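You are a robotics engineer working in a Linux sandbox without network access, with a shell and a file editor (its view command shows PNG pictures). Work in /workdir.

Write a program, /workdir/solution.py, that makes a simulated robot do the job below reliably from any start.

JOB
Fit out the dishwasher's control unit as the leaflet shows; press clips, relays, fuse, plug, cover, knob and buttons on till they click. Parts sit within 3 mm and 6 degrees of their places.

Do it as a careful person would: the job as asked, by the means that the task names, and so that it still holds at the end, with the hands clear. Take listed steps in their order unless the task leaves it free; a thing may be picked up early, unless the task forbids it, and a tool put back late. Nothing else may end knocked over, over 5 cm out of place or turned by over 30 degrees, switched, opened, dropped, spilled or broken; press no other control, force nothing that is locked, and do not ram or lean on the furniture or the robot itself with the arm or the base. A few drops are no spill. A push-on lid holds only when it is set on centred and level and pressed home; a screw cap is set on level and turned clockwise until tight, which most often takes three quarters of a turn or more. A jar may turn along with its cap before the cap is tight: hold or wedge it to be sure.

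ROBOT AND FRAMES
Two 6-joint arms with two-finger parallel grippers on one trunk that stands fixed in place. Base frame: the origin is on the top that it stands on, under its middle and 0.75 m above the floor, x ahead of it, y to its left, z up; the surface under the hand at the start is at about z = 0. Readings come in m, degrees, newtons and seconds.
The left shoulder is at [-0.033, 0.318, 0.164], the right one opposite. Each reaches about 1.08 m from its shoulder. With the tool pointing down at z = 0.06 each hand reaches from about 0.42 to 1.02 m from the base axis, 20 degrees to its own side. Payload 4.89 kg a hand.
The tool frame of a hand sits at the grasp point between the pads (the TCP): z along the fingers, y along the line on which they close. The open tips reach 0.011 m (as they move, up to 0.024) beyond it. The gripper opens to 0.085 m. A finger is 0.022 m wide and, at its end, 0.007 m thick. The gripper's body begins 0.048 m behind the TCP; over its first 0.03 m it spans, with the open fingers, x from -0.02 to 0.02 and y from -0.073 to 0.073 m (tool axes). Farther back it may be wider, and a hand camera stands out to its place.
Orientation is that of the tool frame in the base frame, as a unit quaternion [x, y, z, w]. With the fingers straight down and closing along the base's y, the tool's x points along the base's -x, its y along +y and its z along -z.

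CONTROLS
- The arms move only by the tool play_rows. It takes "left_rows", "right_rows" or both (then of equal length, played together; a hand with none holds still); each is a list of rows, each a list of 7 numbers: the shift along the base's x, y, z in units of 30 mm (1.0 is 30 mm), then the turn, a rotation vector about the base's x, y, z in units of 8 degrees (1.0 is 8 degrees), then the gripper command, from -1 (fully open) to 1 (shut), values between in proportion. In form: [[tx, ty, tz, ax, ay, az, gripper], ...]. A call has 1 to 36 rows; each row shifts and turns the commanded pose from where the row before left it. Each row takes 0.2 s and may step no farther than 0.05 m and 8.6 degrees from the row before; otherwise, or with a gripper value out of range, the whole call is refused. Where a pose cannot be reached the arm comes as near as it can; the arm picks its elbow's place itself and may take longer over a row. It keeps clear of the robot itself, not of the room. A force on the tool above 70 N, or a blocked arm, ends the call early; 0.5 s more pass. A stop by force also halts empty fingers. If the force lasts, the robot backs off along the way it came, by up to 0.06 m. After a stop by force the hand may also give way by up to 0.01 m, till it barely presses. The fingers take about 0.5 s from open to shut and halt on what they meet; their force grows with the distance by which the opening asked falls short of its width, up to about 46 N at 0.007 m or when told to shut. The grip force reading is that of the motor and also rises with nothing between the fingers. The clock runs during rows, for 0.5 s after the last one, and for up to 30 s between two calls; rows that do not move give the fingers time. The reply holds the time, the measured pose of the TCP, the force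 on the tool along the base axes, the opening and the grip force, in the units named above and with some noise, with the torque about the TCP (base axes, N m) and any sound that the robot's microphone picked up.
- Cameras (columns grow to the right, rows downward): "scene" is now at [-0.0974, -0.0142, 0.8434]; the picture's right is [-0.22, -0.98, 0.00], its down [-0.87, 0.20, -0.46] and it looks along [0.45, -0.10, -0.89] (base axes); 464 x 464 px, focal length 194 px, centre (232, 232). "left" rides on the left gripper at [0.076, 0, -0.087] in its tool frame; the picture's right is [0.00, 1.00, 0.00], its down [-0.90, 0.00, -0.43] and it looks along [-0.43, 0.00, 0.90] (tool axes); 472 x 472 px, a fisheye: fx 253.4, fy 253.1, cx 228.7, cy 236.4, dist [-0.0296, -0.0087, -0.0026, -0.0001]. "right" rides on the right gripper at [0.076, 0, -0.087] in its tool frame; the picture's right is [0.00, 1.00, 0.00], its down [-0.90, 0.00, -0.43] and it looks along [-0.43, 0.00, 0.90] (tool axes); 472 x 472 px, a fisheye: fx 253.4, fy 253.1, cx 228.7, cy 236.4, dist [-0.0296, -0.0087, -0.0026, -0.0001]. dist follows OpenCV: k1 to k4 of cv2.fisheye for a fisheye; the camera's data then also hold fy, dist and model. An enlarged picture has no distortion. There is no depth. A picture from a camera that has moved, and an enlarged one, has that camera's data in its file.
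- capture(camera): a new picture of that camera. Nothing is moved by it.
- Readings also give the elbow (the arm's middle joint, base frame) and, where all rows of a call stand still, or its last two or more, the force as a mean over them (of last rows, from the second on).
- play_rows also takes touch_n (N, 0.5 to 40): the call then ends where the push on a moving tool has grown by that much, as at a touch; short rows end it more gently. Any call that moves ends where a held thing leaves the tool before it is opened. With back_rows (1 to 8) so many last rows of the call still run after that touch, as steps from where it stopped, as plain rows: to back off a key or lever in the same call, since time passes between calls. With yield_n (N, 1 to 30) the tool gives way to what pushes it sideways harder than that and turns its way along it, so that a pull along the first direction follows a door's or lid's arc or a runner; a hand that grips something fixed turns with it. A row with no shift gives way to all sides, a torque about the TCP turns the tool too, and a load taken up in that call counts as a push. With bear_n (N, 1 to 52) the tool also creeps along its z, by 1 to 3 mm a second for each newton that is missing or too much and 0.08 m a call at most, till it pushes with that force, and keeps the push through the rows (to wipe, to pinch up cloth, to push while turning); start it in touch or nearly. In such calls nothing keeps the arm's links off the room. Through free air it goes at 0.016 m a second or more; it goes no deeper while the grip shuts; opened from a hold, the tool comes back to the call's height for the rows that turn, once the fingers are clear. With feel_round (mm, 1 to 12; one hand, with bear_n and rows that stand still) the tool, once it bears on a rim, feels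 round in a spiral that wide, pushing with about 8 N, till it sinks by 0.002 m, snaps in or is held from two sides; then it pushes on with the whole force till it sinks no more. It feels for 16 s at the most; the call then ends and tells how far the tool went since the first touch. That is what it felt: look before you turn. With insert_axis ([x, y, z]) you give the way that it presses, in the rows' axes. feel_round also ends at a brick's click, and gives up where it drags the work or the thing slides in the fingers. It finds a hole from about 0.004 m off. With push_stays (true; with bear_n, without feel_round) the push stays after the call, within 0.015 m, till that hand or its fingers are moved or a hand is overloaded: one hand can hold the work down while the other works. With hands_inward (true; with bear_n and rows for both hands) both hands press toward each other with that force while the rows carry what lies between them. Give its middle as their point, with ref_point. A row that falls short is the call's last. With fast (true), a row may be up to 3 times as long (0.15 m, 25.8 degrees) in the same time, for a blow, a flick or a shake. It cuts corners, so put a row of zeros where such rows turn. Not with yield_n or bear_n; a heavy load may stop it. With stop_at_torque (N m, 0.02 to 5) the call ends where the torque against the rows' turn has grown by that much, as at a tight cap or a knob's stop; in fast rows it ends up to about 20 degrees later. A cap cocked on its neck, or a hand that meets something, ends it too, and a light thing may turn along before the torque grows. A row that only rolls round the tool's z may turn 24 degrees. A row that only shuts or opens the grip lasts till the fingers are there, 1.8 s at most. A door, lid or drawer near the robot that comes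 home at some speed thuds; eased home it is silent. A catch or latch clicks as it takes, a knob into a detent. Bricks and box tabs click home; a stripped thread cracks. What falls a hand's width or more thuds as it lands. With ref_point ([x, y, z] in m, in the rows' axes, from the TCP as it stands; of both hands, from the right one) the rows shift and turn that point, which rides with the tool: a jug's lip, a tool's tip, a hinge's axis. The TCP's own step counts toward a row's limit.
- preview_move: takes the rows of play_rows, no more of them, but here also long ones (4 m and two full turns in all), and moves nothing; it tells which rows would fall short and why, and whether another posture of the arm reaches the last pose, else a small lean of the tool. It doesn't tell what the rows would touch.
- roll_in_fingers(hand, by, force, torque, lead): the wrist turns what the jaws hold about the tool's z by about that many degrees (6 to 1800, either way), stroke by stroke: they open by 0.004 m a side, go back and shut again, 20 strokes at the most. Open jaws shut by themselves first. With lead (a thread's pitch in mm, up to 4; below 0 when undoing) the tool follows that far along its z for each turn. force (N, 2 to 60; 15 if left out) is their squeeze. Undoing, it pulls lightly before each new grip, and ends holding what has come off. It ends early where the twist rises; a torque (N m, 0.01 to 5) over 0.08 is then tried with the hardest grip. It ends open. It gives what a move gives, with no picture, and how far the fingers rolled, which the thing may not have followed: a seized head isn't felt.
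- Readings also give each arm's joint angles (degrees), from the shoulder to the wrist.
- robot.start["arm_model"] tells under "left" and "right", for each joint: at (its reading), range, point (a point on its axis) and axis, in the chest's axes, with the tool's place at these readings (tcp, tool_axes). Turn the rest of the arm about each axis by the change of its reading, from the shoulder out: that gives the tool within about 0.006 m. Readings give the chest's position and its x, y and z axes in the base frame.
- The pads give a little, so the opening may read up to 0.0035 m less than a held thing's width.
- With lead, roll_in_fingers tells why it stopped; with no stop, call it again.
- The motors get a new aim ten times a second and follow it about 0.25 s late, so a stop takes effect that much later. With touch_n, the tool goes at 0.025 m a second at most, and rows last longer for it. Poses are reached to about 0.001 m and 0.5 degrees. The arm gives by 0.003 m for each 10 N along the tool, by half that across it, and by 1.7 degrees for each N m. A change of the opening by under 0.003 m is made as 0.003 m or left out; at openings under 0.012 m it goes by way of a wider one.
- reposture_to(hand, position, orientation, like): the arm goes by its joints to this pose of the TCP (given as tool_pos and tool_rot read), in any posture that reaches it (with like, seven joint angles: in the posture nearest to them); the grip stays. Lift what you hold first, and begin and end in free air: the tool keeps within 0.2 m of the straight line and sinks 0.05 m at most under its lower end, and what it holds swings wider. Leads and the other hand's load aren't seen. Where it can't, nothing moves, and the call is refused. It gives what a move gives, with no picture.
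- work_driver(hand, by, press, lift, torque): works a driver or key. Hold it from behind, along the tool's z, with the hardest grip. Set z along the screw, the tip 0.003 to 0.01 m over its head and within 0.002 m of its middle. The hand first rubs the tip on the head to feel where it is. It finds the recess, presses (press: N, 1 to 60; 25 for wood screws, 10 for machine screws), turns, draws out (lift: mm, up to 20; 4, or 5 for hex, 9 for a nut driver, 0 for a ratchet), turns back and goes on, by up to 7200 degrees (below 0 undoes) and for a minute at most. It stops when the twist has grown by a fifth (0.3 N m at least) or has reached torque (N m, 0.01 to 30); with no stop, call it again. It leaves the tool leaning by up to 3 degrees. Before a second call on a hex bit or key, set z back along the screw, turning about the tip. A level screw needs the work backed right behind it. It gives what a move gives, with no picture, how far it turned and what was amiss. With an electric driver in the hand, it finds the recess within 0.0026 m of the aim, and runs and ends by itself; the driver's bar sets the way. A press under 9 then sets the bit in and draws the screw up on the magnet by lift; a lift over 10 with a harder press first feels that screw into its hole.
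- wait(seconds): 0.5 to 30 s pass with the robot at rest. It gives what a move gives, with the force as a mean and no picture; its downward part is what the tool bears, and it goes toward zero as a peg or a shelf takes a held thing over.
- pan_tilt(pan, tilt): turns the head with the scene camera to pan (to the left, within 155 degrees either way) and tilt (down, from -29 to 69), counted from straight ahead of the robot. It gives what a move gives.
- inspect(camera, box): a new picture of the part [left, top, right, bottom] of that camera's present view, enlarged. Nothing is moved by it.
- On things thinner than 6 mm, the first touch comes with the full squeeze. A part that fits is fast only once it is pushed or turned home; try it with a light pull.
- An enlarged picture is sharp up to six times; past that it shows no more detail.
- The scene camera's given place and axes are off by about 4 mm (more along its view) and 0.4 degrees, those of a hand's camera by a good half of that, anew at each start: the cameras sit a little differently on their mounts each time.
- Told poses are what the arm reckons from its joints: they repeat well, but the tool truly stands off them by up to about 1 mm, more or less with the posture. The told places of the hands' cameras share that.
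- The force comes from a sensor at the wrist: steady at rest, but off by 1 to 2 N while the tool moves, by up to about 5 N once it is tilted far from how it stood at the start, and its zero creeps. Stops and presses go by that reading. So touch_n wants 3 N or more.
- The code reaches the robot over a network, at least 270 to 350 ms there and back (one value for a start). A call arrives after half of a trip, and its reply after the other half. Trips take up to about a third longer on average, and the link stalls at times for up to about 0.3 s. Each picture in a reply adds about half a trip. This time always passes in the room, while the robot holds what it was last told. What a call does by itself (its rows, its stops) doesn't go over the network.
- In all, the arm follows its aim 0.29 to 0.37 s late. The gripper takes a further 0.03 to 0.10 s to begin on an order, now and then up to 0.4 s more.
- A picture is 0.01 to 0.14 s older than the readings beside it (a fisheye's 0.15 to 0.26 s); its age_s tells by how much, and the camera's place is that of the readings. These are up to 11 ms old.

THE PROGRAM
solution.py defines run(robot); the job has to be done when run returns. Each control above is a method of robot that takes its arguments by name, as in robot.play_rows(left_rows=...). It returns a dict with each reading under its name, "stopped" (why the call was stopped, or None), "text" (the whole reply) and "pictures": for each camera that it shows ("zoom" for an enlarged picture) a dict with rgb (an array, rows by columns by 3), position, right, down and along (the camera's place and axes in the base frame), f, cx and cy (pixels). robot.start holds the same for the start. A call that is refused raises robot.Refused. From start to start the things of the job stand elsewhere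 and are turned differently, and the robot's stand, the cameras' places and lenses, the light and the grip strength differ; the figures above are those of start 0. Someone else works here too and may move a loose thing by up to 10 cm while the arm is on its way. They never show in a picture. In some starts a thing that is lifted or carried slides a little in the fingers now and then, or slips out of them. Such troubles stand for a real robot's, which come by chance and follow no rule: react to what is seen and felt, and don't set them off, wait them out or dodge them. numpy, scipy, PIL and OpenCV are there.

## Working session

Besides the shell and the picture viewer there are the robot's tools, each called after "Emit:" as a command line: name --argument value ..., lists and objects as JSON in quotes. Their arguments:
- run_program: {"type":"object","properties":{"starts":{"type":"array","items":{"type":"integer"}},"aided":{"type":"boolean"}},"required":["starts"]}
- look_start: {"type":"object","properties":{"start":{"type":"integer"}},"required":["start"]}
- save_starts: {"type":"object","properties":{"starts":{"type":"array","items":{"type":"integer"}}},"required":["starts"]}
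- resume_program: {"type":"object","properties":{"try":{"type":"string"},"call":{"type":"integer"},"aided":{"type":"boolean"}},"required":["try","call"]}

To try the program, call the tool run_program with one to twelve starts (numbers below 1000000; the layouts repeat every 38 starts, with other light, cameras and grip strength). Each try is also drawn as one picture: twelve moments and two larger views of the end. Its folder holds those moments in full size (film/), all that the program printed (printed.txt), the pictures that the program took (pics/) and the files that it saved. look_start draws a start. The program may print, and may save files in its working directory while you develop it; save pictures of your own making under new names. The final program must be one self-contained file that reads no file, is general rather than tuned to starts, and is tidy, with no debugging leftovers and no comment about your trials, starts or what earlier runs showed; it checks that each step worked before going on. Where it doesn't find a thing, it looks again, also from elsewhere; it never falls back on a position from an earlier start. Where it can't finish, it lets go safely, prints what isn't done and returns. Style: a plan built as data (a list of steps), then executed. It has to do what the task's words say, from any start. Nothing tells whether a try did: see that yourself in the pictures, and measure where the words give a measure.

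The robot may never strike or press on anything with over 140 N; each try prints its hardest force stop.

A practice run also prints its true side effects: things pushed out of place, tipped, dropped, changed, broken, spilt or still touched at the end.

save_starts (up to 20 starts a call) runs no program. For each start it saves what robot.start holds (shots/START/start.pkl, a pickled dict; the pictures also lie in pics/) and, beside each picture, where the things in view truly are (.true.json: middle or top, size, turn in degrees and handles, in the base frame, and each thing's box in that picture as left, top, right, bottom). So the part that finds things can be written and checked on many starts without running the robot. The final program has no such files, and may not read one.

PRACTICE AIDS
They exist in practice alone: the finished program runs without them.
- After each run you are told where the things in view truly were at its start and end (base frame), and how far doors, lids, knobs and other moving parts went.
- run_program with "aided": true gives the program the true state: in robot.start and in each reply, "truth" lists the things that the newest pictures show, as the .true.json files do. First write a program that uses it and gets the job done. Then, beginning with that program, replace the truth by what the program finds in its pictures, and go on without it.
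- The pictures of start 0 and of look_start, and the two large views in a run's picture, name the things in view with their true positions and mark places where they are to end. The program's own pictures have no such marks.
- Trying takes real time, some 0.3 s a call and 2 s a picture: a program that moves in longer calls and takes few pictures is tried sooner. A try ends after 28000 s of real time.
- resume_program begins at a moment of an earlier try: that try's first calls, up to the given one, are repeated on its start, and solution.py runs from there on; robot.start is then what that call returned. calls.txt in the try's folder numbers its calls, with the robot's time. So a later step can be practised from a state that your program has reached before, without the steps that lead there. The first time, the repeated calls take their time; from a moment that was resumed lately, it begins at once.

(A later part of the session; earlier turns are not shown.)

```bash
cd /workdir && ls && wc -l src/*.py
```

```text
build.py
dev
mont.py
pics
runs
shots
solution.py
src
start0
truth.pkl
truth_all.py
v
   80 src/a_head.py
  214 src/b_solids.py
  113 src/c_shapes.py
  153 src/d_vision.py
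  154 src/e_search.py
  123 src/f_arm.py
  111 src/g_scene.py
  147 src/h_hand.py
  204 src/i_finder.py
  183 src/j_planner.py
  269 src/k_job.py
 1751 total
```

```bash
cd /workdir && cat src/a_head.py src/b_solids.py src/c_shapes.py
```

```text
"""Fits out the dishwasher's control unit, step by step as its leaflet shows.

Lengths are in metres (in millimetres where a part's shape is written down),
angles in degrees, and poses are 4 x 4 matrices in the robot's base frame.
"""
import functools
import itertools
from typing import NamedTuple

import cv2
import numpy as np
from scipy.spatial.transform import Rotation

MM = 0.001


class Trouble(Exception):
    """Something did not go as planned; the step has to be looked at anew."""


class NoWay(Trouble):
    """A hand cannot get to a pose."""


# ---------------------------------------------------------------- geometry

def turn(axis, degrees):
    """The pose that only turns about the axis 'x', 'y' or 'z'."""
    return pose(rot=Rotation.from_euler(axis, degrees, degrees=True).as_matrix())


def pose(at=(0, 0, 0), rot=np.eye(3)):
    result = np.eye(4)
    result[:3, :3], result[:3, 3] = rot, at
    return result


def shift(x=0.0, y=0.0, z=0.0):
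    return pose((x, y, z))


def twist(six):
    """The pose of a small shift and rotation vector."""
    return pose(six[:3], Rotation.from_rotvec(six[3:]).as_matrix())


def inv(frame):
    return pose(-frame[:3, :3].T @ frame[:3, 3], frame[:3, :3].T)


def apply(frame, points):
    return np.asarray(points) @ frame[:3, :3].T + frame[:3, 3]


def unit(vectors):
    return vectors / np.maximum(np.linalg.norm(vectors, axis=-1, keepdims=True), 1e-12)


def between(start, end):
    """The shift and the rotation vector (degrees) that lead from start to end."""
    spin = Rotation.from_matrix(end[:3, :3] @ start[:3, :3].T).as_rotvec(degrees=True)
    return end[:3, 3] - start[:3, 3], spin


def apart(first, second):
    """The distance and the angle between two poses."""
    return tuple(np.linalg.norm(part) for part in between(first, second))


def heading(vector):
    return np.degrees(np.arctan2(vector[1], vector[0]))


def lean(vector):
    """The angle of a unit vector from straight up."""
    return np.degrees(np.arccos(np.clip(vector[2], -1, 1)))


DOWN = turn('y', 180)
X, Y, Z = np.eye(3)


# ------------------------------------------------------------------ solids

ANY = (-999, 999)
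COLOURS = {  # ranges of hue, saturation and brightness, where the table's grey is 1
    'black': (ANY, (-1, 0.45), (-1, 0.75)),
    'grey': (ANY, (-1, 0.24), (0.6, 99)),
    'white': (ANY, (-1, 0.24), (1.3, 99)),
    'red': ((-14, 11), (0.38, 9), (0.3, 99)),
    'orange': ((12, 26.5), (0.45, 9), (0.5, 99)),
    'wood': ((22, 41), (0.25, 9), (0.5, 99)),
    'yellow': ((41, 66), (0.28, 9), (0.5, 99)),
    'green': ((112, 155), (0.25, 9), (0.2, 99)),
    'blue': ((198, 242), (0.28, 9), (0.25, 99)),
    'purple': ((252, 295), (0.28, 9), (0.25, 99)),
}


def rect(width, depth, x=0.0, y=0.0):
    """A rectangle's corners, counter-clockwise."""
    return np.array([[-1, -1], [1, -1], [1, 1], [-1, 1]]) * [width / 2, depth / 2] + [x, y]


def circle(diameter, x=0.0, y=0.0):
    angles = np.linspace(0, 2 * np.pi, 32 if diameter > 10.5 else 16, endpoint=False)
    return np.c_[np.cos(angles), np.sin(angles)] * diameter / 2 + [x, y]


def at_height(outline, z):
    return np.c_[outline, np.full(len(outline), z)] * MM


class Solid:
    """A convex body between a lower and an upper outline.

    A solid of no height is a mark on a face: a hole or a print. A plain solid
    hides things and can be bumped into, but its edges are not looked for.
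    """

    def __init__(self, outline, bottom, top, colour=None, upper=None, plain=False, facing=1, rounding=0.0):
        self.lower = at_height(outline, bottom)
        self.upper = at_height(outline if upper is None else upper, top)
        self.colour, self.plain, self.facing, self.rounding = colour, plain, facing, rounding * MM
        self.flat = bottom == top

    def side_normals(self):
        return unit(np.cross(np.roll(self.lower, -1, 0) - self.lower, self.upper - self.lower))

    def planes(self):
        """Rows (normal, offset) of the faces; a point is inside where normal . point < offset."""
        sides = self.side_normals()
        planes = np.c_[sides, (sides * self.lower).sum(1)][::max(1, len(sides) // 16)]
        return np.vstack([planes, [0, 0, 1, self.upper[0, 2]], [0, 0, -1, -self.lower[0, 2]]])

    def edges(self):
        """Tuples (start, end, the normals of both faces, whether it shows only as an outline)."""
        up = np.array([0.0, 0.0, 1.0])
        ends = zip(self.lower, np.roll(self.lower, -1, 0), self.upper, np.roll(self.upper, -1, 0))
        if self.flat:
            return [(a, b, up * self.facing, up * self.facing, False) for a, b, _, _ in ends]
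        sides, found = self.side_normals(), []
        for i, (a, b, c, d) in enumerate(ends):
            found += [(a, b, sides[i], -up, False), (c, d, sides[i], up, False),
                      (a, c, sides[i], sides[i - 1], len(sides) > 4)]
        return found

    def patches(self, spacing):
        """Rows (point, normal, area) that cover the surface evenly."""
        rows = []
        caps = [(self.upper, self.facing)] if self.flat else [(self.upper, 1), (self.lower, -1)]
        for outline, side in caps:
            low, size = outline.min(0), np.ptp(outline, axis=0)
            counts = np.ceil(size[:2] / spacing).astype(int)
            for u, v in itertools.product(*[(np.arange(n) + 0.5) / n for n in counts]):
                if len(outline) == 4 or np.hypot(u - 0.5, v - 0.5) < 0.5:
                    rows.append([*(low + size * [u, v, 0]), 0, 0, side, np.prod(size[:2] / counts)])
        if self.flat:
            return rows
        normals = self.side_normals()
        lengths = np.linalg.norm(np.roll(self.lower, -1, 0) - self.lower, axis=1)
        height = self.upper[0, 2] - self.lower[0, 2]
        across, upward = max(8, int(lengths.sum() / spacing)), int(np.ceil(height / spacing))
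        way = np.interp((np.arange(across) + 0.5) / across * lengths.sum(),
                        np.r_[0, np.cumsum(lengths)], np.arange(len(lengths) + 1))
        for place, v in itertools.product(way, (np.arange(upward) + 0.5) / upward):
            i, ring = int(place), self.lower * (1 - v) + self.upper * v
            point = ring[i] + (ring[(i + 1) % len(ring)] - ring[i]) * (place - i)
            rows.append([*point, *normals[i], lengths.sum() * height / across / upward])
        return rows


class Hull:
    """Convex solids as planes, to tell what they hide and how near they are."""

    def __init__(self, planes):
        self.planes = planes

    @classmethod
    def of(cls, solids):
        return cls([solid.planes() for solid in solids if not solid.flat])

    @classmethod
    def joined(cls, hulls):
        return cls([planes for hull in hulls for planes in hull.planes])

    def placed(self, frame):
        back = inv(frame)
        return Hull([np.c_[p[:, :3] @ back[:3, :3], p[:, 3] - p[:, :3] @ back[:3, 3]] for p in self.planes])

    def _stacked(self):
        return np.vstack(self.planes), np.cumsum([0] + [len(p) for p in self.planes[:-1]])

    def distance(self, points):
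        """How far each point is outside the solids, at least; negative inside."""
        if not self.planes:
            return np.ones(len(points))
        planes, starts = self._stacked
        return np.maximum.reduceat(planes[:, :3] @ points.T - planes[:, 3:], starts).min(0)

    def heights(self, points):
        """The height of the highest solid over each point (x, y), or else 0."""
        heights = np.zeros(len(points))
        for planes in self.planes:
            upward = np.where(np.abs(planes[:, 2]) < 1e-9, 1e-9, planes[:, 2])
            levels = (planes[:, 3] - points[:, :2] @ planes[:, :2].T) / upward
            top, bottom = levels[:, upward > 0].min(1), levels[:, upward < 0].max(1)
            heights = np.maximum(heights, np.where(top > bottom, top, 0))
        return heights

    def hides(self, points, eye, skin=0.15 * MM):
        """Whether the line from each point to the eye passes through a solid."""
        if not self.planes or not len(points):
            return np.zeros(len(points), bool)
        planes, starts = self._stacked
        out = planes[:, :3] @ points.T - planes[:, 3:] + skin
        rate = (planes[:, :3] @ eye - planes[:, 3] + skin)[:, None] - out
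        crossing = -out / np.where(np.abs(rate) < 1e-12, 1e-12, rate)
        enter = np.maximum.reduceat(np.where(rate < 0, crossing, 0), starts)
        leave = np.minimum.reduceat(np.where(rate < 0, 1, crossing), starts)
        return ((np.maximum(enter, 0) < leave) & (leave < 1)).any(0)


class Shape:
    """A rigid thing made of solids, with sample points on its edges and faces.

    Its clarity is the share of its edges that have enough contrast to be seen.
    """
    is_round, tumbles = False, False

    def __init__(self, solids, spacing, clarity=1.0):
        self.solids, self.clarity, spacing = solids, clarity, spacing * MM
        self.hull = Hull.of(solids)
        self.corners = np.vstack([np.vstack([s.lower, s.upper]) for s in solids])
        self.middle, self.extent = (self.corners.min(0) + self.corners.max(0)) / 2, np.ptp(self.corners, axis=0)
        self.radius = np.linalg.norm(self.corners - self.middle, axis=1).max()
        rows = []
        for solid in (s for s in solids if not s.plain):
            for start, end, first, second, smooth in solid.edges():
                count = max(int(np.linalg.norm(end - start) / spacing + 0.637), 0 if smooth else 1)
                rows += [[*(start + (end - start) * (k + 0.5) / count), *unit(end - start), *first, *second,
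                          smooth, solid.rounding] for k in range(count)]
        self.edges = np.array(rows).reshape(-1, 14)
        faces = np.array([[*row, list(COLOURS).index(s.colour)]
                          for s in solids if s.colour for row in s.patches(spacing * 1.5)]).reshape(-1, 8)
        self.faces = faces[self.hull.distance(faces[:, :3] + faces[:, 3:6] * 0.3 * MM) > 0]

    def probes(self):
        """Points on all edges, to test for collisions."""
        step = np.clip(self.radius / 40, 2 * MM, 6 * MM)
        points = np.vstack([np.linspace(start, end, int(np.linalg.norm(end - start) / step) + 2)
                            for solid in self.solids if not solid.flat for start, end, *_ in solid.edges()])
        return points[np.unique(np.rint(points / step * 2), axis=0, return_index=True)[1]]

    def distance(self, points, within):
        """The least distance of the points from the shape, if that is within so much."""
        near = np.all(np.abs(points - self.middle) < self.extent / 2 + within, axis=1)
        return self.hull.distance(points[near]).min(initial=within) if near.any() else within

    def edges_facing(self, eye):
        """Which edge points an eye in the shape's frame sees, and where they seem to lie."""
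        points, ways, first, second, smooth, rounding = np.split(self.edges, [3, 6, 9, 12, 13], axis=1)
        sight = unit(eye - points)
        a, b, along = ((vectors * sight).sum(1, keepdims=True) for vectors in (first, second, ways))
        seen = (np.where(smooth > 0, a * b < 0, np.maximum(a, b) > 0.12) & (np.abs(along) < 0.93))[:, 0]
        seen[seen] = ~self.hull.hides(points[seen], eye)
        outward = unit(np.where(a * b < 0, first * np.abs(b) + second * np.abs(a), first + second))
        return seen, points + rounding * (outward - first - second)

    def faces_facing(self, eye):
        """Which face points an eye in the shape's frame sees."""
        points, normals = self.faces[:, :3], self.faces[:, 3:6]
        seen = (normals * unit(eye - points)).sum(1) > 0.15
        seen[seen] = ~self.hull.hides((points + normals * 0.3 * MM)[seen], eye)
        return seen

    @functools.cache
    def clues(self, count):
        """About so many edge points, and half as many face points, to search by."""
        edges, faces, above = self.edges, self.faces, np.array([0, 0, 5.0])
        if not self.tumbles:
            edges, faces = edges[self.edges_facing(above)[0]], faces[self.faces_facing(above)]
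        shuffle, colours = np.random.default_rng(0).permutation, np.unique(faces[:, 7])
        faces = [shuffle(faces[faces[:, 7] == colour])[:count // 2 // len(colours)] for colour in colours]
        return np.float32(shuffle(edges)[:count]), np.float32(np.vstack(faces))

    def alike(self, first, second, distance, angle):
        """Whether two poses look the same."""
        cosines = (first[:3, :3] * second[:3, :3]).sum(0)
        across = 1 if self.is_round else abs(cosines[0]) if self.tumbles else cosines[0]
        return (np.linalg.norm(apply(first, self.middle) - apply(second, self.middle)) < distance
                and min(cosines[2], across) > np.cos(np.radians(angle)))


# ------------------------------------------------------------------ shapes

PINS = [(-74, -44), (74, -44), (74, 44)]
SHAFTS = {'knob': (-30, -38), 'green button': (18, -38), 'red button': (52, -38)}
SOCKETS = {  # middle, outside, mouth, colour
    'first blue relay': ((-58, 32), (30, 19), (24.6, 12.6), 'blue'),
    'second blue relay': ((-20, 32), (30, 19), (24.6, 12.6), 'blue'),
    'orange relay': ((22, 32), (30, 23), (20.6, 16.6), 'orange'),
    'fuse': ((-58, -8), (26, 15), (21.6, 9.6), 'yellow'),
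    'plug': ((60, 4), (18, 22), (12.6, 16.6), 'purple'),
}
CARD_IN_HOUSING = shift(17 * MM, 0, 15 * MM)
COVER_ON_HOUSING = shift(z=20 * MM)
HOUSING_ON_BOARD = shift(-10 * MM, -42 * MM, 9 * MM)


def peg(middle, bottom, top, colour=None):
    """A pin or a shaft with its tapered tip."""
    return [Solid(circle(6.4, *middle), bottom, top - 1.5),
            Solid(circle(6.4, *middle), top - 1.5, top, colour, upper=circle(3.4, *middle), plain=True)]


def board_shape():
    slots = [(-249.3, 23, 11), (-184.5, 23, 11), (-119.7, 19, 15), (-58, 20, 8)]
    return Shape([Solid(rect(730, 230), 0, 9, 'wood'), Solid(rect(300, 34, -128, 75.5), 9, 17, 'wood')]
                 + [Solid(rect(width, depth, x, 75.5), 17, 17) for x, width, depth in slots]
                 + [Solid(rect(8, 100, x, -40), 9, 17) for x in (-285, -195)], 8)


def leaflet_shape():
    return Shape([Solid(rect(398, 193), 0, 265, 'grey', upper=rect(398, 40, 0, 76.5))], 10)


def housing_shape():
    solids = [Solid(rect(220, 130), 0, 4, 'black', plain=True),
              Solid(rect(27.5, 47, -86.8), 4, 35, rounding=0.5),
              Solid(rect(30, 25.5, -86.8), 4, 37.7, 'yellow', rounding=1.0)]
    for side in (-1, 1):
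        solids += [Solid(rect(220, 6, 0, side * 62), 0, 20), Solid(rect(6, 130, side * 107), 0, 20),
                   Solid(rect(202, 2, 0, side * 60), 20, 26, upper=rect(202, 0.8, 0, side * 59.8)),
                   Solid(rect(2, 112, side * 105), 20, 26, upper=rect(0.8, 112, side * 104.8))]
    solids += [Solid(circle(11.6, x + 17, y), 4, 15) for x, y in PINS + [(-74, 44), (0, 10)]]
    return Shape(solids + [solid for x, y in PINS for solid in peg((x + 17, y), 15, 28)], 3, clarity=0.62)


def card_shape():
    solids = [Solid(rect(170, 112), 0, 2.6, 'green'), Solid(rect(44, 14, 0, -5), 2.6, 24)]
    for middle, outside, mouth, colour in SOCKETS.values():
        solids += [Solid(rect(*outside, *middle), 2.6, 9.6, colour), Solid(rect(*mouth, *middle), 9.6, 9.6)]
    for middle in SHAFTS.values():
        solids += [Solid(rect(12, 12, *middle), 2.6, 9.6, 'black', rounding=0.6)] + peg(middle, 9.6, 53.6)
    return Shape(solids + [Solid(circle(7, *middle), 2.6, 2.6) for middle in PINS], 3)


def cover_shape():
    return Shape([Solid(rect(220, 130), 0, 38, 'white'), Solid(rect(60, 28, 0, 5), 38, 52.5, 'black', rounding=1.3)]
                 + [Solid(circle(10, x + 17, y), 38, 38) for x, y in SHAFTS.values()]
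                 + [Solid(rect(2, 30, x, 37), 38, 38) for x in range(-98, -61, 6)], 3)


class Block(Shape):
    """A relay, the fuse or the plug: a rounded body on a black foot."""
    tumbles = True

    def __init__(self, size, foot, colour):
        width, depth, height = size
        super().__init__([Solid(rect(width, depth), 6, height, colour, rounding=1.3),
                          Solid(rect(*foot), 1, 6, 'black'),
                          Solid(rect(foot[0] - 2, foot[1] - 2), 0, 1, 'black', upper=rect(*foot)),
                          Solid(rect(width - 6, 4), height, height)], 1.2)
        self.size, self.colour = np.array(size) * MM, colour
        steps = np.linspace(-0.4, 0.4, 7)
        self.core = np.array(list(itertools.product(steps * width, steps * depth, 6 + (steps + 0.5) * (height - 6)))) * MM


class Cap(Shape):
    """A clip, a button or the knob: a round body with a bore from below."""
    tumbles, is_round = True, True

    def __init__(self, diameter, height, colour):
        super().__init__([Solid(circle(diameter), 0, height - 1.5, colour),
                          Solid(circle(diameter), height - 1.5, height, colour, upper=circle(diameter - 3)),
                          Solid(circle(9.2), 0, 0, facing=-1), Solid(circle(6.4), 0, 0, 'black', facing=-1)], 1.0)
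        self.size, self.colour = np.array([diameter, diameter, height]) * MM, colour
        self.core = np.linspace([0, 0, 0], [0, 0, height - 1.5], 20) * MM


def tip_reach(opening):
    """How far the finger tips stand beyond the TCP."""
    return -0.03315 + np.sqrt(0.05715 ** 2 - (opening / 2 - 0.0057) ** 2)


@functools.cache
def _hand_shape(opening):
    half, tip, knuckle = opening / 2, tip_reach(opening * MM) / MM, 63 + 0.12 * opening

    def span(width, inner, outer):
        return rect(width, outer - inner, 0, side * (inner + outer) / 2)

    solids = [Solid(rect(40, 2 * knuckle), -85, -48), Solid(rect(76, 90), -300, -85),
              Solid(rect(70, 36, 66), -120, -82), Solid(rect(26, 50, -42), -124, -84)]
    for side in (-1, 1):
        solids += [Solid(span(22, half, half + 7.5), tip - 9, tip),
                   Solid(span(27, half, half + 31), tip - 45, tip - 9, upper=span(22, half, half + 12)),
                   Solid(span(38, 0, knuckle), -60, tip - 45, upper=span(30, half - 3, half + 31))]
    return Shape(solids, 5)


def hand_shape(opening):
    """The gripper with its camera and wrist, in the tool's frame."""
    return _hand_shape(int(round(opening / MM)))
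```

```bash
cd /workdir && cat src/d_vision.py src/e_search.py src/f_arm.py
```

```text
# ------------------------------------------------------------------ vision

def told_pose(picture):
    axes = np.array([picture['right'], picture['down'], picture['along']]).T
    return pose(picture['position'], Rotation.from_matrix(axes).as_matrix())


class Camera:
    """What is known of a hand's camera: how it sits on its mount, and how it renders colours."""

    def __init__(self):
        self.mount_error, self.grey, self.hue_shift = np.eye(4), np.full(3, 100.0), 0.0

    def hsv(self, rgb):
        hsv = cv2.cvtColor(np.float32(rgb / self.grey), cv2.COLOR_RGB2HSV)
        hsv[..., 0] = (hsv[..., 0] + self.hue_shift + 30) % 360 - 30
        return hsv

    def balance(self, views):
        """Takes the grey table and the wooden board in the views as colour references."""
        pixels = np.vstack([view.rgb[::4, ::4].reshape(-1, 3) for view in views])
        dull = (np.ptp(pixels, axis=1) < 0.3 * pixels.max(1)) & (pixels.mean(1) > 40)
        self.grey, self.hue_shift = np.median(pixels[dull], axis=0), 0.0
        hue, saturation, value = self.hsv(pixels[None])[0].T
        self.hue_shift = 31 - np.median(hue[(np.abs(hue - 31) < 15) & (saturation > 0.3) & (value > 0.8)])


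class View:
    """An enlarged (undistorted) picture, with its camera and the hull of the hand that took it."""

    def __init__(self, picture, camera, hand):
        self.rgb = np.asarray(picture['rgb'], np.float32)
        self.camera, self.hand, self.screen = camera, hand, hand
        self.told = told_pose(picture)
        self.focal = float(picture['f'])
        self.centre = np.array([picture['cx'], picture['cy']]) - 0.5
        self.tone = cv2.GaussianBlur(np.sqrt(self.rgb + 12) * 16, (0, 0), 0.8)

    def signs(self):
        """Per pixel: how well it fits each colour, then the doubled direction of an edge through it."""
        hsv = self.camera.hsv(cv2.GaussianBlur(self.rgb, (0, 0), 1.0))
        softness = np.float32([3, 0.12, 0.3])
        colours = [np.clip(np.minimum(hsv - low, high - hsv) / softness + 0.5, 0, 1).prod(2)
                   for low, high in np.float32(list(COLOURS.values())).transpose(0, 2, 1)]
        dx, dy = (cv2.Sobel(self.tone, -1, *order, scale=1 / 8) for order in ((1, 0), (0, 1)))
        doubled = np.dstack([(dy * dy - dx * dx).sum(2), -2 * (dx * dy).sum(2)])
        strength = np.clip((np.sqrt(np.linalg.norm(doubled, axis=2)) - 1.8) / 4, 0, 1)
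        thin = cv2.Canny(np.int16(dx * 100), np.int16(dy * 100), 100, 120, L2gradient=True) > 0
        return np.dstack(colours + [unit(doubled) * (strength * thin)[..., None]])

    def past(self, hull):
        """Tells the view what else is in the way, beside the hand."""
        self.screen = Hull.joined([self.hand, hull])
        return self

    @property
    def pose(self):
        return self.told @ self.camera.mount_error

    @property
    def eye(self):
        return self.pose[:3, 3]

    def project(self, points, camera=None):
        local = apply(inv(self.pose if camera is None else camera), points)
        return local[..., :2] / np.maximum(local[..., 2:], 1e-3) * self.focal + self.centre

    def shows(self, points, border=4):
        pixels = self.project(points)
        inside = ((pixels > border) & (pixels < np.array(self.rgb.shape[1::-1]) - 1 - border)).all(-1)
        inside[inside] = ~self.screen.hides(points[inside], self.eye, skin=-1.0 * MM)
        return inside

    def pixel_size(self, points):
        return (points - self.eye) @ self.pose[:3, 2] / self.focal

    def edge_normals(self, points, ways):
        along = unit(self.project(points + ways * MM) - self.project(points))
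        return np.c_[-along[:, 1], along[:, 0]]

    def find_edges(self, points, ways, reach):
        """For each model edge point: the pixel of the best image edge near it, its normal and its strength."""
        pixels, normals = self.project(points), self.edge_normals(points, ways)
        span = max(reach / np.median(self.pixel_size(points)), 2.0)
        steps = np.arange(-np.ceil(span) - 1.5, np.ceil(span) + 1.6, 0.5)
        profile = 0
        for aside in (-1.5, 0, 1.5):
            grid = (pixels + aside * normals[:, ::-1] * [1, -1])[:, None] + normals[:, None] * steps[:, None]
            profile += cv2.remap(self.tone, *np.float32(grid).transpose(2, 0, 1), cv2.INTER_LINEAR,
                                 borderMode=cv2.BORDER_REPLICATE) / 3
        slope, steps = np.linalg.norm(profile[:, 2:] - profile[:, :-2], axis=2), steps[1:-1]
        peaks = np.where((slope[:, 1:-1] >= slope[:, :-2]) & (slope[:, 1:-1] > slope[:, 2:]), slope[:, 1:-1], 0)
        best = np.argmax(np.sqrt(peaks) * np.exp(-0.5 * (steps[1:-1] / span) ** 2), axis=1)
        rows = np.arange(len(points))
        before, peak, after = (slope[rows, best + k] for k in range(3))
        offset = steps[best + 1] + 0.25 * np.clip((after - before) / np.maximum(2 * peak - before - after, 1e-6), -1, 1)
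        return pixels + normals * offset[:, None], normals, np.clip((peaks[rows, best] - 2.0) / 5.0, 0, 1)


def match_edges(shape, frame, view, reach):
    """The model's visible edge points, paired with the edges that the view shows near them."""
    seen, points = shape.edges_facing(apply(inv(frame), view.eye))
    seen[seen] = view.shows(apply(frame, points[seen]))
    if seen.sum() < 6:
        return None
    world = apply(frame, points[seen])
    found, normals, strength = view.find_edges(world, shape.edges[seen, 3:6] @ frame[:3, :3].T, reach)
    return points[seen], found, normals * view.pixel_size(world)[:, None], strength


def refine(shape, frame, views, reaches=(3, 2, 1.2, 0.8, 0.6), stiff=(0, 0, 0, 0, 0, 0), axes=np.eye(3),
           calibrate=False):
    """Fits a pose to the edges in the views; returns it with the share of edges that agree.

    stiff holds the shifts along, and the turns about, the axes to the first guess
    (1 is nearly fixed). With calibrate, the mount error of the views' camera is
    fitted too.
    """
    pivot, start = pose(apply(frame, shape.middle), axes), frame
    scale = np.r_[[MM] * 3, [MM / shape.radius] * 3, [MM] * 3, [MM / 0.2] * 3]
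    prior = np.r_[np.array(stiff) * 40 + 0.05, [0.3] * 6][:12 if calibrate else 6]
    mounts, state, agree = [view.camera.mount_error for view in views], np.zeros(12), 0.0

    def unpack(values):
        values = values * scale
        return pivot @ twist(values[:6]) @ inv(pivot) @ start, [mount @ twist(values[6:]) for mount in mounts]

    def misfit(values):
        placed, errors = unpack(values)
        return np.concatenate([((view.project(apply(placed, match[0]), view.told @ error) - match[1]) * match[2]).sum(1)
                               for view, error, match in zip(views, errors, matches) if match]) / MM

    for reach in reaches:
        matches = [match_edges(shape, frame, view, reach * MM) for view in views]
        if not any(matches):
            return start, 0.0
        strength = np.concatenate([match[3] for match in matches if match])
        error = misfit(state)
        jacobian = np.array([misfit(state + 0.01 * step) - error for step in np.eye(12)[:len(prior)]]).T / 0.01
        change = np.zeros(len(prior))
        for _ in range(5):
            weight = strength / (1 + ((error + jacobian @ change) / (0.4 * reach)) ** 2) ** 2
            normal = jacobian.T @ (jacobian * weight[:, None]) + np.diag(prior ** 2)
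            change = -np.linalg.solve(normal, jacobian.T @ (error * weight) + prior ** 2 * state[:len(prior)])
        state[:len(prior)] += change
        frame, errors = unpack(state)
        if calibrate:
            views[0].camera.mount_error = errors[0]
        agree = np.mean(strength * np.exp(-0.5 * ((error + jacobian @ change) / max(0.4, 0.5 * reach)) ** 2))
    return frame, agree / shape.clarity


# ------------------------------------------------------------------ search

class Evidence:
    """A view's signs, blurred, without the places that other things account for."""

    def __init__(self, view, blur, others):
        self.view, self.scale = view, 0.5 ** np.clip(np.floor(np.log2(blur / 1.2)), 0, 3)
        maps = cv2.resize(view.signs, None, fx=self.scale, fy=self.scale, interpolation=cv2.INTER_AREA)
        self.open = np.ones(maps.shape[:2], np.float32)
        for corners in others:
            pixels = (view.project(corners) + 0.5) * self.scale - 0.5
            if np.all(view.pixel_size(corners) > 0) and np.abs(pixels).max() < 1e4:
                cv2.fillConvexPoly(self.open, cv2.convexHull(np.int32(pixels * 16)), 0, shift=4)
        maps = cv2.GaussianBlur(maps * self.open[..., None], (0, 0), blur * self.scale)
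        edges = maps[..., -2:] * np.sqrt(2 * np.pi) * blur
        maps[..., -2:] = edges / np.maximum(np.linalg.norm(edges, axis=2, keepdims=True), 1)
        self.maps = np.pad(np.dstack([maps, np.ones_like(self.open)]), ((1, 1), (1, 1), (0, 0)))

    def cells(self, x, y):
        """The maps' rows and columns for the sight lines (x, y, 1) of the camera."""
        gain, (left, top) = self.view.focal * self.scale, (self.view.centre + 0.5) * self.scale + 1
        return (np.clip(y * gain + float(top), 0, self.maps.shape[0] - 1).astype(int),
                np.clip(x * gain + float(left), 0, self.maps.shape[1] - 1).astype(int))

    def tally(self, clues, frames):
        """For each pose: the edges' sum and count, and the colours' sum and count."""
        edges, faces = clues
        local = np.float32(inv(self.view.pose) @ frames)
        rot, at = local[:, :3, :3], local[:, :3, 3:]
        eyes = -(at * rot).sum(1)

        def sight_lines(points):
            x, y, z = (rot @ points.T + at).transpose(1, 0, 2)
            return x / np.maximum(z, 0.01), y / np.maximum(z, 0.01)

        def facing(points, normals):
            return eyes @ normals.T - (points * normals).sum(1)

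        x, y = sight_lines(edges[:, :3])
        way = rot @ edges[:, 3:6].T
        dx, dy = way[:, 0] - x * way[:, 2], way[:, 1] - y * way[:, 2]
        a, b = facing(edges[:, :3], edges[:, 6:9]), facing(edges[:, :3], edges[:, 9:12])
        cosine, sine, inside = self.maps[..., -3:][self.cells(x, y)].transpose(2, 0, 1)
        weight = np.where(edges[:, 12] > 0, a * b < 0, np.maximum(a, b) > 0) * inside
        length = dx * dx + dy * dy
        along = (cosine * (dx * dx - dy * dy) + sine * 2 * dx * dy) / (length + 0.05)
        cells = self.cells(*sight_lines(faces[:, :3]))
        share = np.maximum(facing(faces[:, :3], faces[:, 3:6]), 0) / np.linalg.norm(eyes, axis=1, keepdims=True)
        share *= self.maps[..., -1][cells]
        fits = self.maps[(*cells, faces[:, 7].astype(int))]
        return np.array([(along * weight).sum(1), weight.sum(1), (fits * share).sum(1), share.sum(1)])


def rate(shape, frames, views, tolerance, others=()):
    """How well each of many poses fits the views' edges and colours, give or take the tolerance."""
    clues = shape.clues(100 if len(frames) > 20000 else 400)
    middles = frames[:, :3, :3] @ shape.middle + frames[:, :3, 3]
    sums = np.zeros((4, len(frames)))
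    for view in views:
        size = np.maximum(view.pixel_size(middles), 1e-6)
        off_centre = np.abs(view.project(middles) - len(view.rgb) / 2).max(1)
        near = np.flatnonzero(off_centre < len(view.rgb) / 2 + 0.5 * shape.radius / size)
        if len(near):
            evidence = Evidence(view, max(tolerance / np.median(size[near]), 0.7), others)
            for batch in np.array_split(near, len(near) // 400 + 1):
                sums[:, batch] += evidence.tally(clues, frames[batch])
    return sums[0] / (sums[1] + 0.15 * len(clues[0])) + 0.5 * sums[2] / (sums[3] + 0.1 * len(clues[1]))


def best_apart(shape, frames, scores, count, distance, angle):
    """The best poses that are unlike each other."""
    chosen = []
    for frame in frames[np.argsort(-scores)[:count * 60]]:
        if len(chosen) < count and not any(shape.alike(frame, other, distance, angle) for other in chosen):
            chosen.append(frame)
    return np.array(chosen)


def scatter(shape, frames, count, stray, sway):
    """So many random poses about each of the frames; stray and sway go by the base's axes."""
    random = np.random.default_rng(len(frames) + count)
    frames = np.repeat(frames, count, axis=0)
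    amount = np.tile(np.linspace(0, 1.3, count), len(frames) // count)[:, None]
    middles = frames[:, :3, :3] @ shape.middle + frames[:, :3, 3] + random.normal(size=(len(frames), 3)) * stray * amount
    spins = Rotation.from_rotvec(random.normal(size=(len(frames), 3)) * sway * amount)
    return frames_of(shape, spins.as_matrix() @ frames[:, :3, :3], middles)


def frames_of(shape, rots, middles):
    """The poses that have these turns and put the shape's middle at these points."""
    frames = np.tile(np.eye(4), (len(middles), 1, 1))
    frames[:, :3, :3], frames[:, :3, 3] = rots, middles - rots @ shape.middle
    return frames


def spread(shape, turns, middles):
    """The poses that have any of the turns and put the shape's middle at any of the points."""
    return np.vstack([frames_of(shape, frame[None, :3, :3], np.asarray(middles)) for frame in turns])


def judge(shape, frame, views):
    """The share of the shape's visible faces that show their colour."""
    fits = []
    for view in views:
        faces = shape.faces[shape.faces_facing(apply(inv(frame), view.eye))]
        faces = faces[view.shows(apply(frame, faces[:, :3]))]
        column, row = np.rint(view.project(apply(frame, faces[:, :3]))).astype(int).T
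        fits += view.signs[row, column, faces[:, 7].astype(int)].tolist()
    return np.mean(fits) if fits else 0.0


def search(shape, frames, views, tolerances, others=(), rise=1.0, keep=16):
    """Narrows many guesses down to a few poses that fit the views, the best first.

    rise tells how freely the poses may leave their height and level on the way.
    """
    for tolerance in np.array(tolerances) * MM:
        sway = min(tolerance / shape.radius * 1.3, 0.25)
        for again in (True, False):
            scores = rate(shape, frames, views, tolerance, others)
            frames = best_apart(shape, frames, scores, keep, 3 * tolerance, max(12, np.degrees(2 * sway)))
            if again or tolerance > tolerances[-1] * MM:
                frames = scatter(shape, frames, 60, np.array([1, 1, rise]) * tolerance * 0.7,
                                 np.array([rise, rise, 1]) * sway * 0.7)
    return frames


def resting_turns(shape, step):
    """The ways in which a small part can stand or lie, at headings so many degrees apart."""
    headings = [turn('z', angle) for angle in range(0, 360, step)]
    ends, sides = [np.eye(4), turn('x', 180)], [turn('x', 90)]
    if shape.is_round:
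        return ends + [heading @ side for heading in headings for side in sides]
    return ([heading @ end for heading in headings[:len(headings) // 2] for end in ends]
            + [heading @ side for heading in headings for side in sides + [turn('y', 90)]])


def identify(shape, middle, views):
    """The pose of a small part that lies near a point in any way, how well it fits, and by how much it leads."""
    steps = np.arange(-15, 16, 3) * MM
    around = np.array(list(itertools.product(steps, steps, steps[3:-3])))
    frames = spread(shape, resting_turns(shape, 90), middle + around)
    best = frames[np.argsort(-rate(shape, frames, views, 2.5 * MM))[:6]]
    middle = np.median([apply(frame, shape.middle) for frame in best], axis=0)
    turns = resting_turns(shape, 15) + [pose(rot=rot) for rot in Rotation.random(300, random_state=0).as_matrix()]
    nudges = np.array(list(itertools.product((-2 * MM, 0, 2 * MM), repeat=3)))
    frames = search(shape, spread(shape, turns, middle + nudges), views, (1.6, 0.9), keep=16)
    fits = [refine(shape, frame, views, (1.6, 1.2, 0.8, 0.6, 0.5)) for frame in frames[:8]]
    fits = [(agree * min(1.0, 0.25 + 2 * judge(shape, frame, views)), frame) for frame, agree in fits]
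    quality, best = max(fits, key=lambda fit: fit[0])
    rival = max((fit[0] for fit in fits if not shape.alike(best, fit[1], 4 * MM, 30)), default=0.0)
    return best, quality, quality - rival


# -------------------------------------------------------------------- arms

WIDEST = 0.085
CAMERA_ON_TOOL = pose([0.076, 0, -0.087], np.array([[0, 1, 0], [-0.9036, 0, -0.4284], [-0.4284, 0, 0.9036]]).T)


class Chain:
    """The joints of one arm."""

    def __init__(self, model, chest):
        self.used = [i for i, axis in enumerate(model['axis']) if any(axis)]
        self.zero = np.array(model['at'])[self.used]
        self.low, self.high = np.array(model['range'])[self.used].T
        self.points = np.array(model['point'])[self.used] + chest
        self.axes = unit(np.array(model['axis'])[self.used])
        axes = Rotation.from_matrix(np.array(model['tool_axes']).T).as_matrix()
        self.tool = pose(np.array(model['tcp']) + chest, axes)

    def forward(self, joints):
        """The tool's pose, and a point and the axis of each joint."""
        turns = Rotation.from_rotvec(self.axes * (joints - self.zero)[:, None], degrees=True).as_matrix()
        frame, points, axes = np.eye(4), [], []
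        for point, axis, rot in zip(self.points, self.axes, turns):
            points.append(apply(frame, point))
            axes.append(frame[:3, :3] @ axis)
            frame = frame @ pose(point - rot @ point, rot)
        return frame @ self.tool, np.array(points), np.array(axes)

    def solve(self, goal, margin=5.0):
        """The joint angles for a tool pose, elbow up, or None if it is out of reach."""
        joints = np.array([heading(goal[:3, 3] - self.points[0]) * self.axes[0, 2], 0, 110, 110, 90, 0])
        tool, _, axes = self.forward(joints)
        joints[5] = axes[5, 2] * (heading(goal[:3, 1]) - heading(tool[:3, 1]))
        for _ in range(25):
            tool, points, axes = self.forward(joints)
            gap, spin = between(tool, goal)
            if np.linalg.norm(gap) < 1e-4 and np.linalg.norm(spin) < 0.02:
                joints[5] = (joints[5] + 180) % 360 - 180
                inside = np.all(joints > self.low + margin) and np.all(joints < self.high - margin)
                return joints if inside and 20 < joints[4] < 160 else None
            jacobian = np.hstack([np.cross(axes, tool[:3, 3] - points), axes]).T
            step = np.degrees(np.linalg.lstsq(jacobian, np.r_[gap, np.radians(spin)], rcond=1e-4)[0])
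            joints = joints + step * min(1, 25 / np.abs(step).max())
        return None


def straight(start, goal, step=0.04, angle=7.0):
    """The poses that lead straight from start to goal, a row's length apart."""
    gap, spin = between(start, goal)
    count = int(max(1, np.ceil(np.linalg.norm(gap) / step), np.ceil(np.linalg.norm(spin) / angle)))
    return [pose(start[:3, 3] + gap * t, Rotation.from_rotvec(spin * t, degrees=True).as_matrix() @ start[:3, :3])
            for t in np.arange(1, count + 1) / count]


class Arm:
    """One arm with its gripper and camera: what it reads, and its plain moves."""

    def __init__(self, robot, side):
        self.robot, self.side = robot, side
        self.chain = Chain(robot.start['arm_model'][side], np.array(robot.start['chest position']))
        self.lens = robot.start['pictures'][side]
        self.opening, self.clicked = WIDEST, False
        self.note(robot.start)

    def note(self, reply):
        self.reply = reply
        self.tool = pose(reply[self.side + '_tool_pos'], Rotation.from_quat(reply[self.side + '_tool_rot']).as_matrix())
        self.joints = np.array(reply[self.side + '_joint angles'])[self.chain.used]
        self.gap = reply[self.side + '_finger_gap']
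        self.force = np.array(reply[self.side + '_force'])
        self.clicked = self.clicked or any(sound in str(reply.get('heard')) for sound in ('snap', 'click'))

    def rows(self, poses):
        steps = [between(a, b) for a, b in zip([self.tool] + poses, poses)]
        grip = float(np.clip(1 - 2 * self.opening / WIDEST, -1, 1))
        return {self.side + '_rows': [[*(gap / 0.03).tolist(), *(spin / 8).tolist(), grip] for gap, spin in steps]}

    def play(self, poses, **options):
        """Moves through the poses; returns why it was stopped, if it was."""
        poses = [step for start, end in zip([self.tool] + poses, poses) for step in straight(start, end, 0.045, 8)]
        for first in range(0, len(poses), 36):
            self.note(self.robot.play_rows(**self.rows(poses[first:first + 36]), **options))
            if self.reply['stopped']:
                break
        return self.reply['stopped']

    def reaches(self, poses):
        """Whether the robot itself says that it can move through the poses."""
        every = int(np.ceil(len(poses) / 36))
        try:
            return 'every row is in reach' in self.robot.preview_move(**self.rows(poses[::-every][::-1]))
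        except self.robot.Refused:
            return False

    def sweep(self, start, goal):
        """The poses from start to goal, turning the way round that the wrist allows."""
        first, last = self.chain.solve(start, margin=-5), self.chain.solve(goal)
        if first is None or last is None:
            return None
        if np.array_equal(start[:3, :3], self.tool[:3, :3]):
            first[5] += 360 * round((self.joints[5] - first[5]) / 360)
        way = np.linspace(0, 1, 2 + int(np.abs(last - first).max() / 30))[1:-1]
        stops = [start] + [pose(start[:3, 3] * (1 - t) + goal[:3, 3] * t,
                                self.chain.forward(first + t * (last - first))[0][:3, :3]) for t in way] + [goal]
        return [step for a, b in zip(stops, stops[1:]) for step in straight(a, b)]

    def set_opening(self, opening):
        self.opening = opening
        self.play([self.tool] * 3)

    def picture(self, point, radius):
        """An enlarged picture of the ball about a point."""
        local = apply(inv(self.tool @ CAMERA_ON_TOOL), point)
        ball = local + radius * np.vstack([np.eye(3), -np.eye(3)])
        off_axis = np.arctan2(np.hypot(ball[:, 0], ball[:, 1]), ball[:, 2])[:, None]
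        bent = off_axis * (1 + self.lens['dist'][0] * off_axis ** 2 + self.lens['dist'][1] * off_axis ** 4)
        pixels = unit(ball[:, :2]) * bent * self.lens['f'] + [self.lens['cx'], self.lens['cy']]
        width = len(self.lens['rgb'])
        size = int(np.clip(np.ptp(pixels, axis=0).max(), width / 6, width * 0.7))
        left, top = np.clip((pixels.min(0) + pixels.max(0) - size) / 2, 0, width - size).astype(int).tolist()
        return self.robot.inspect(camera=self.side, box=[left, top, left + size, top + size])['pictures']['zoom']
```

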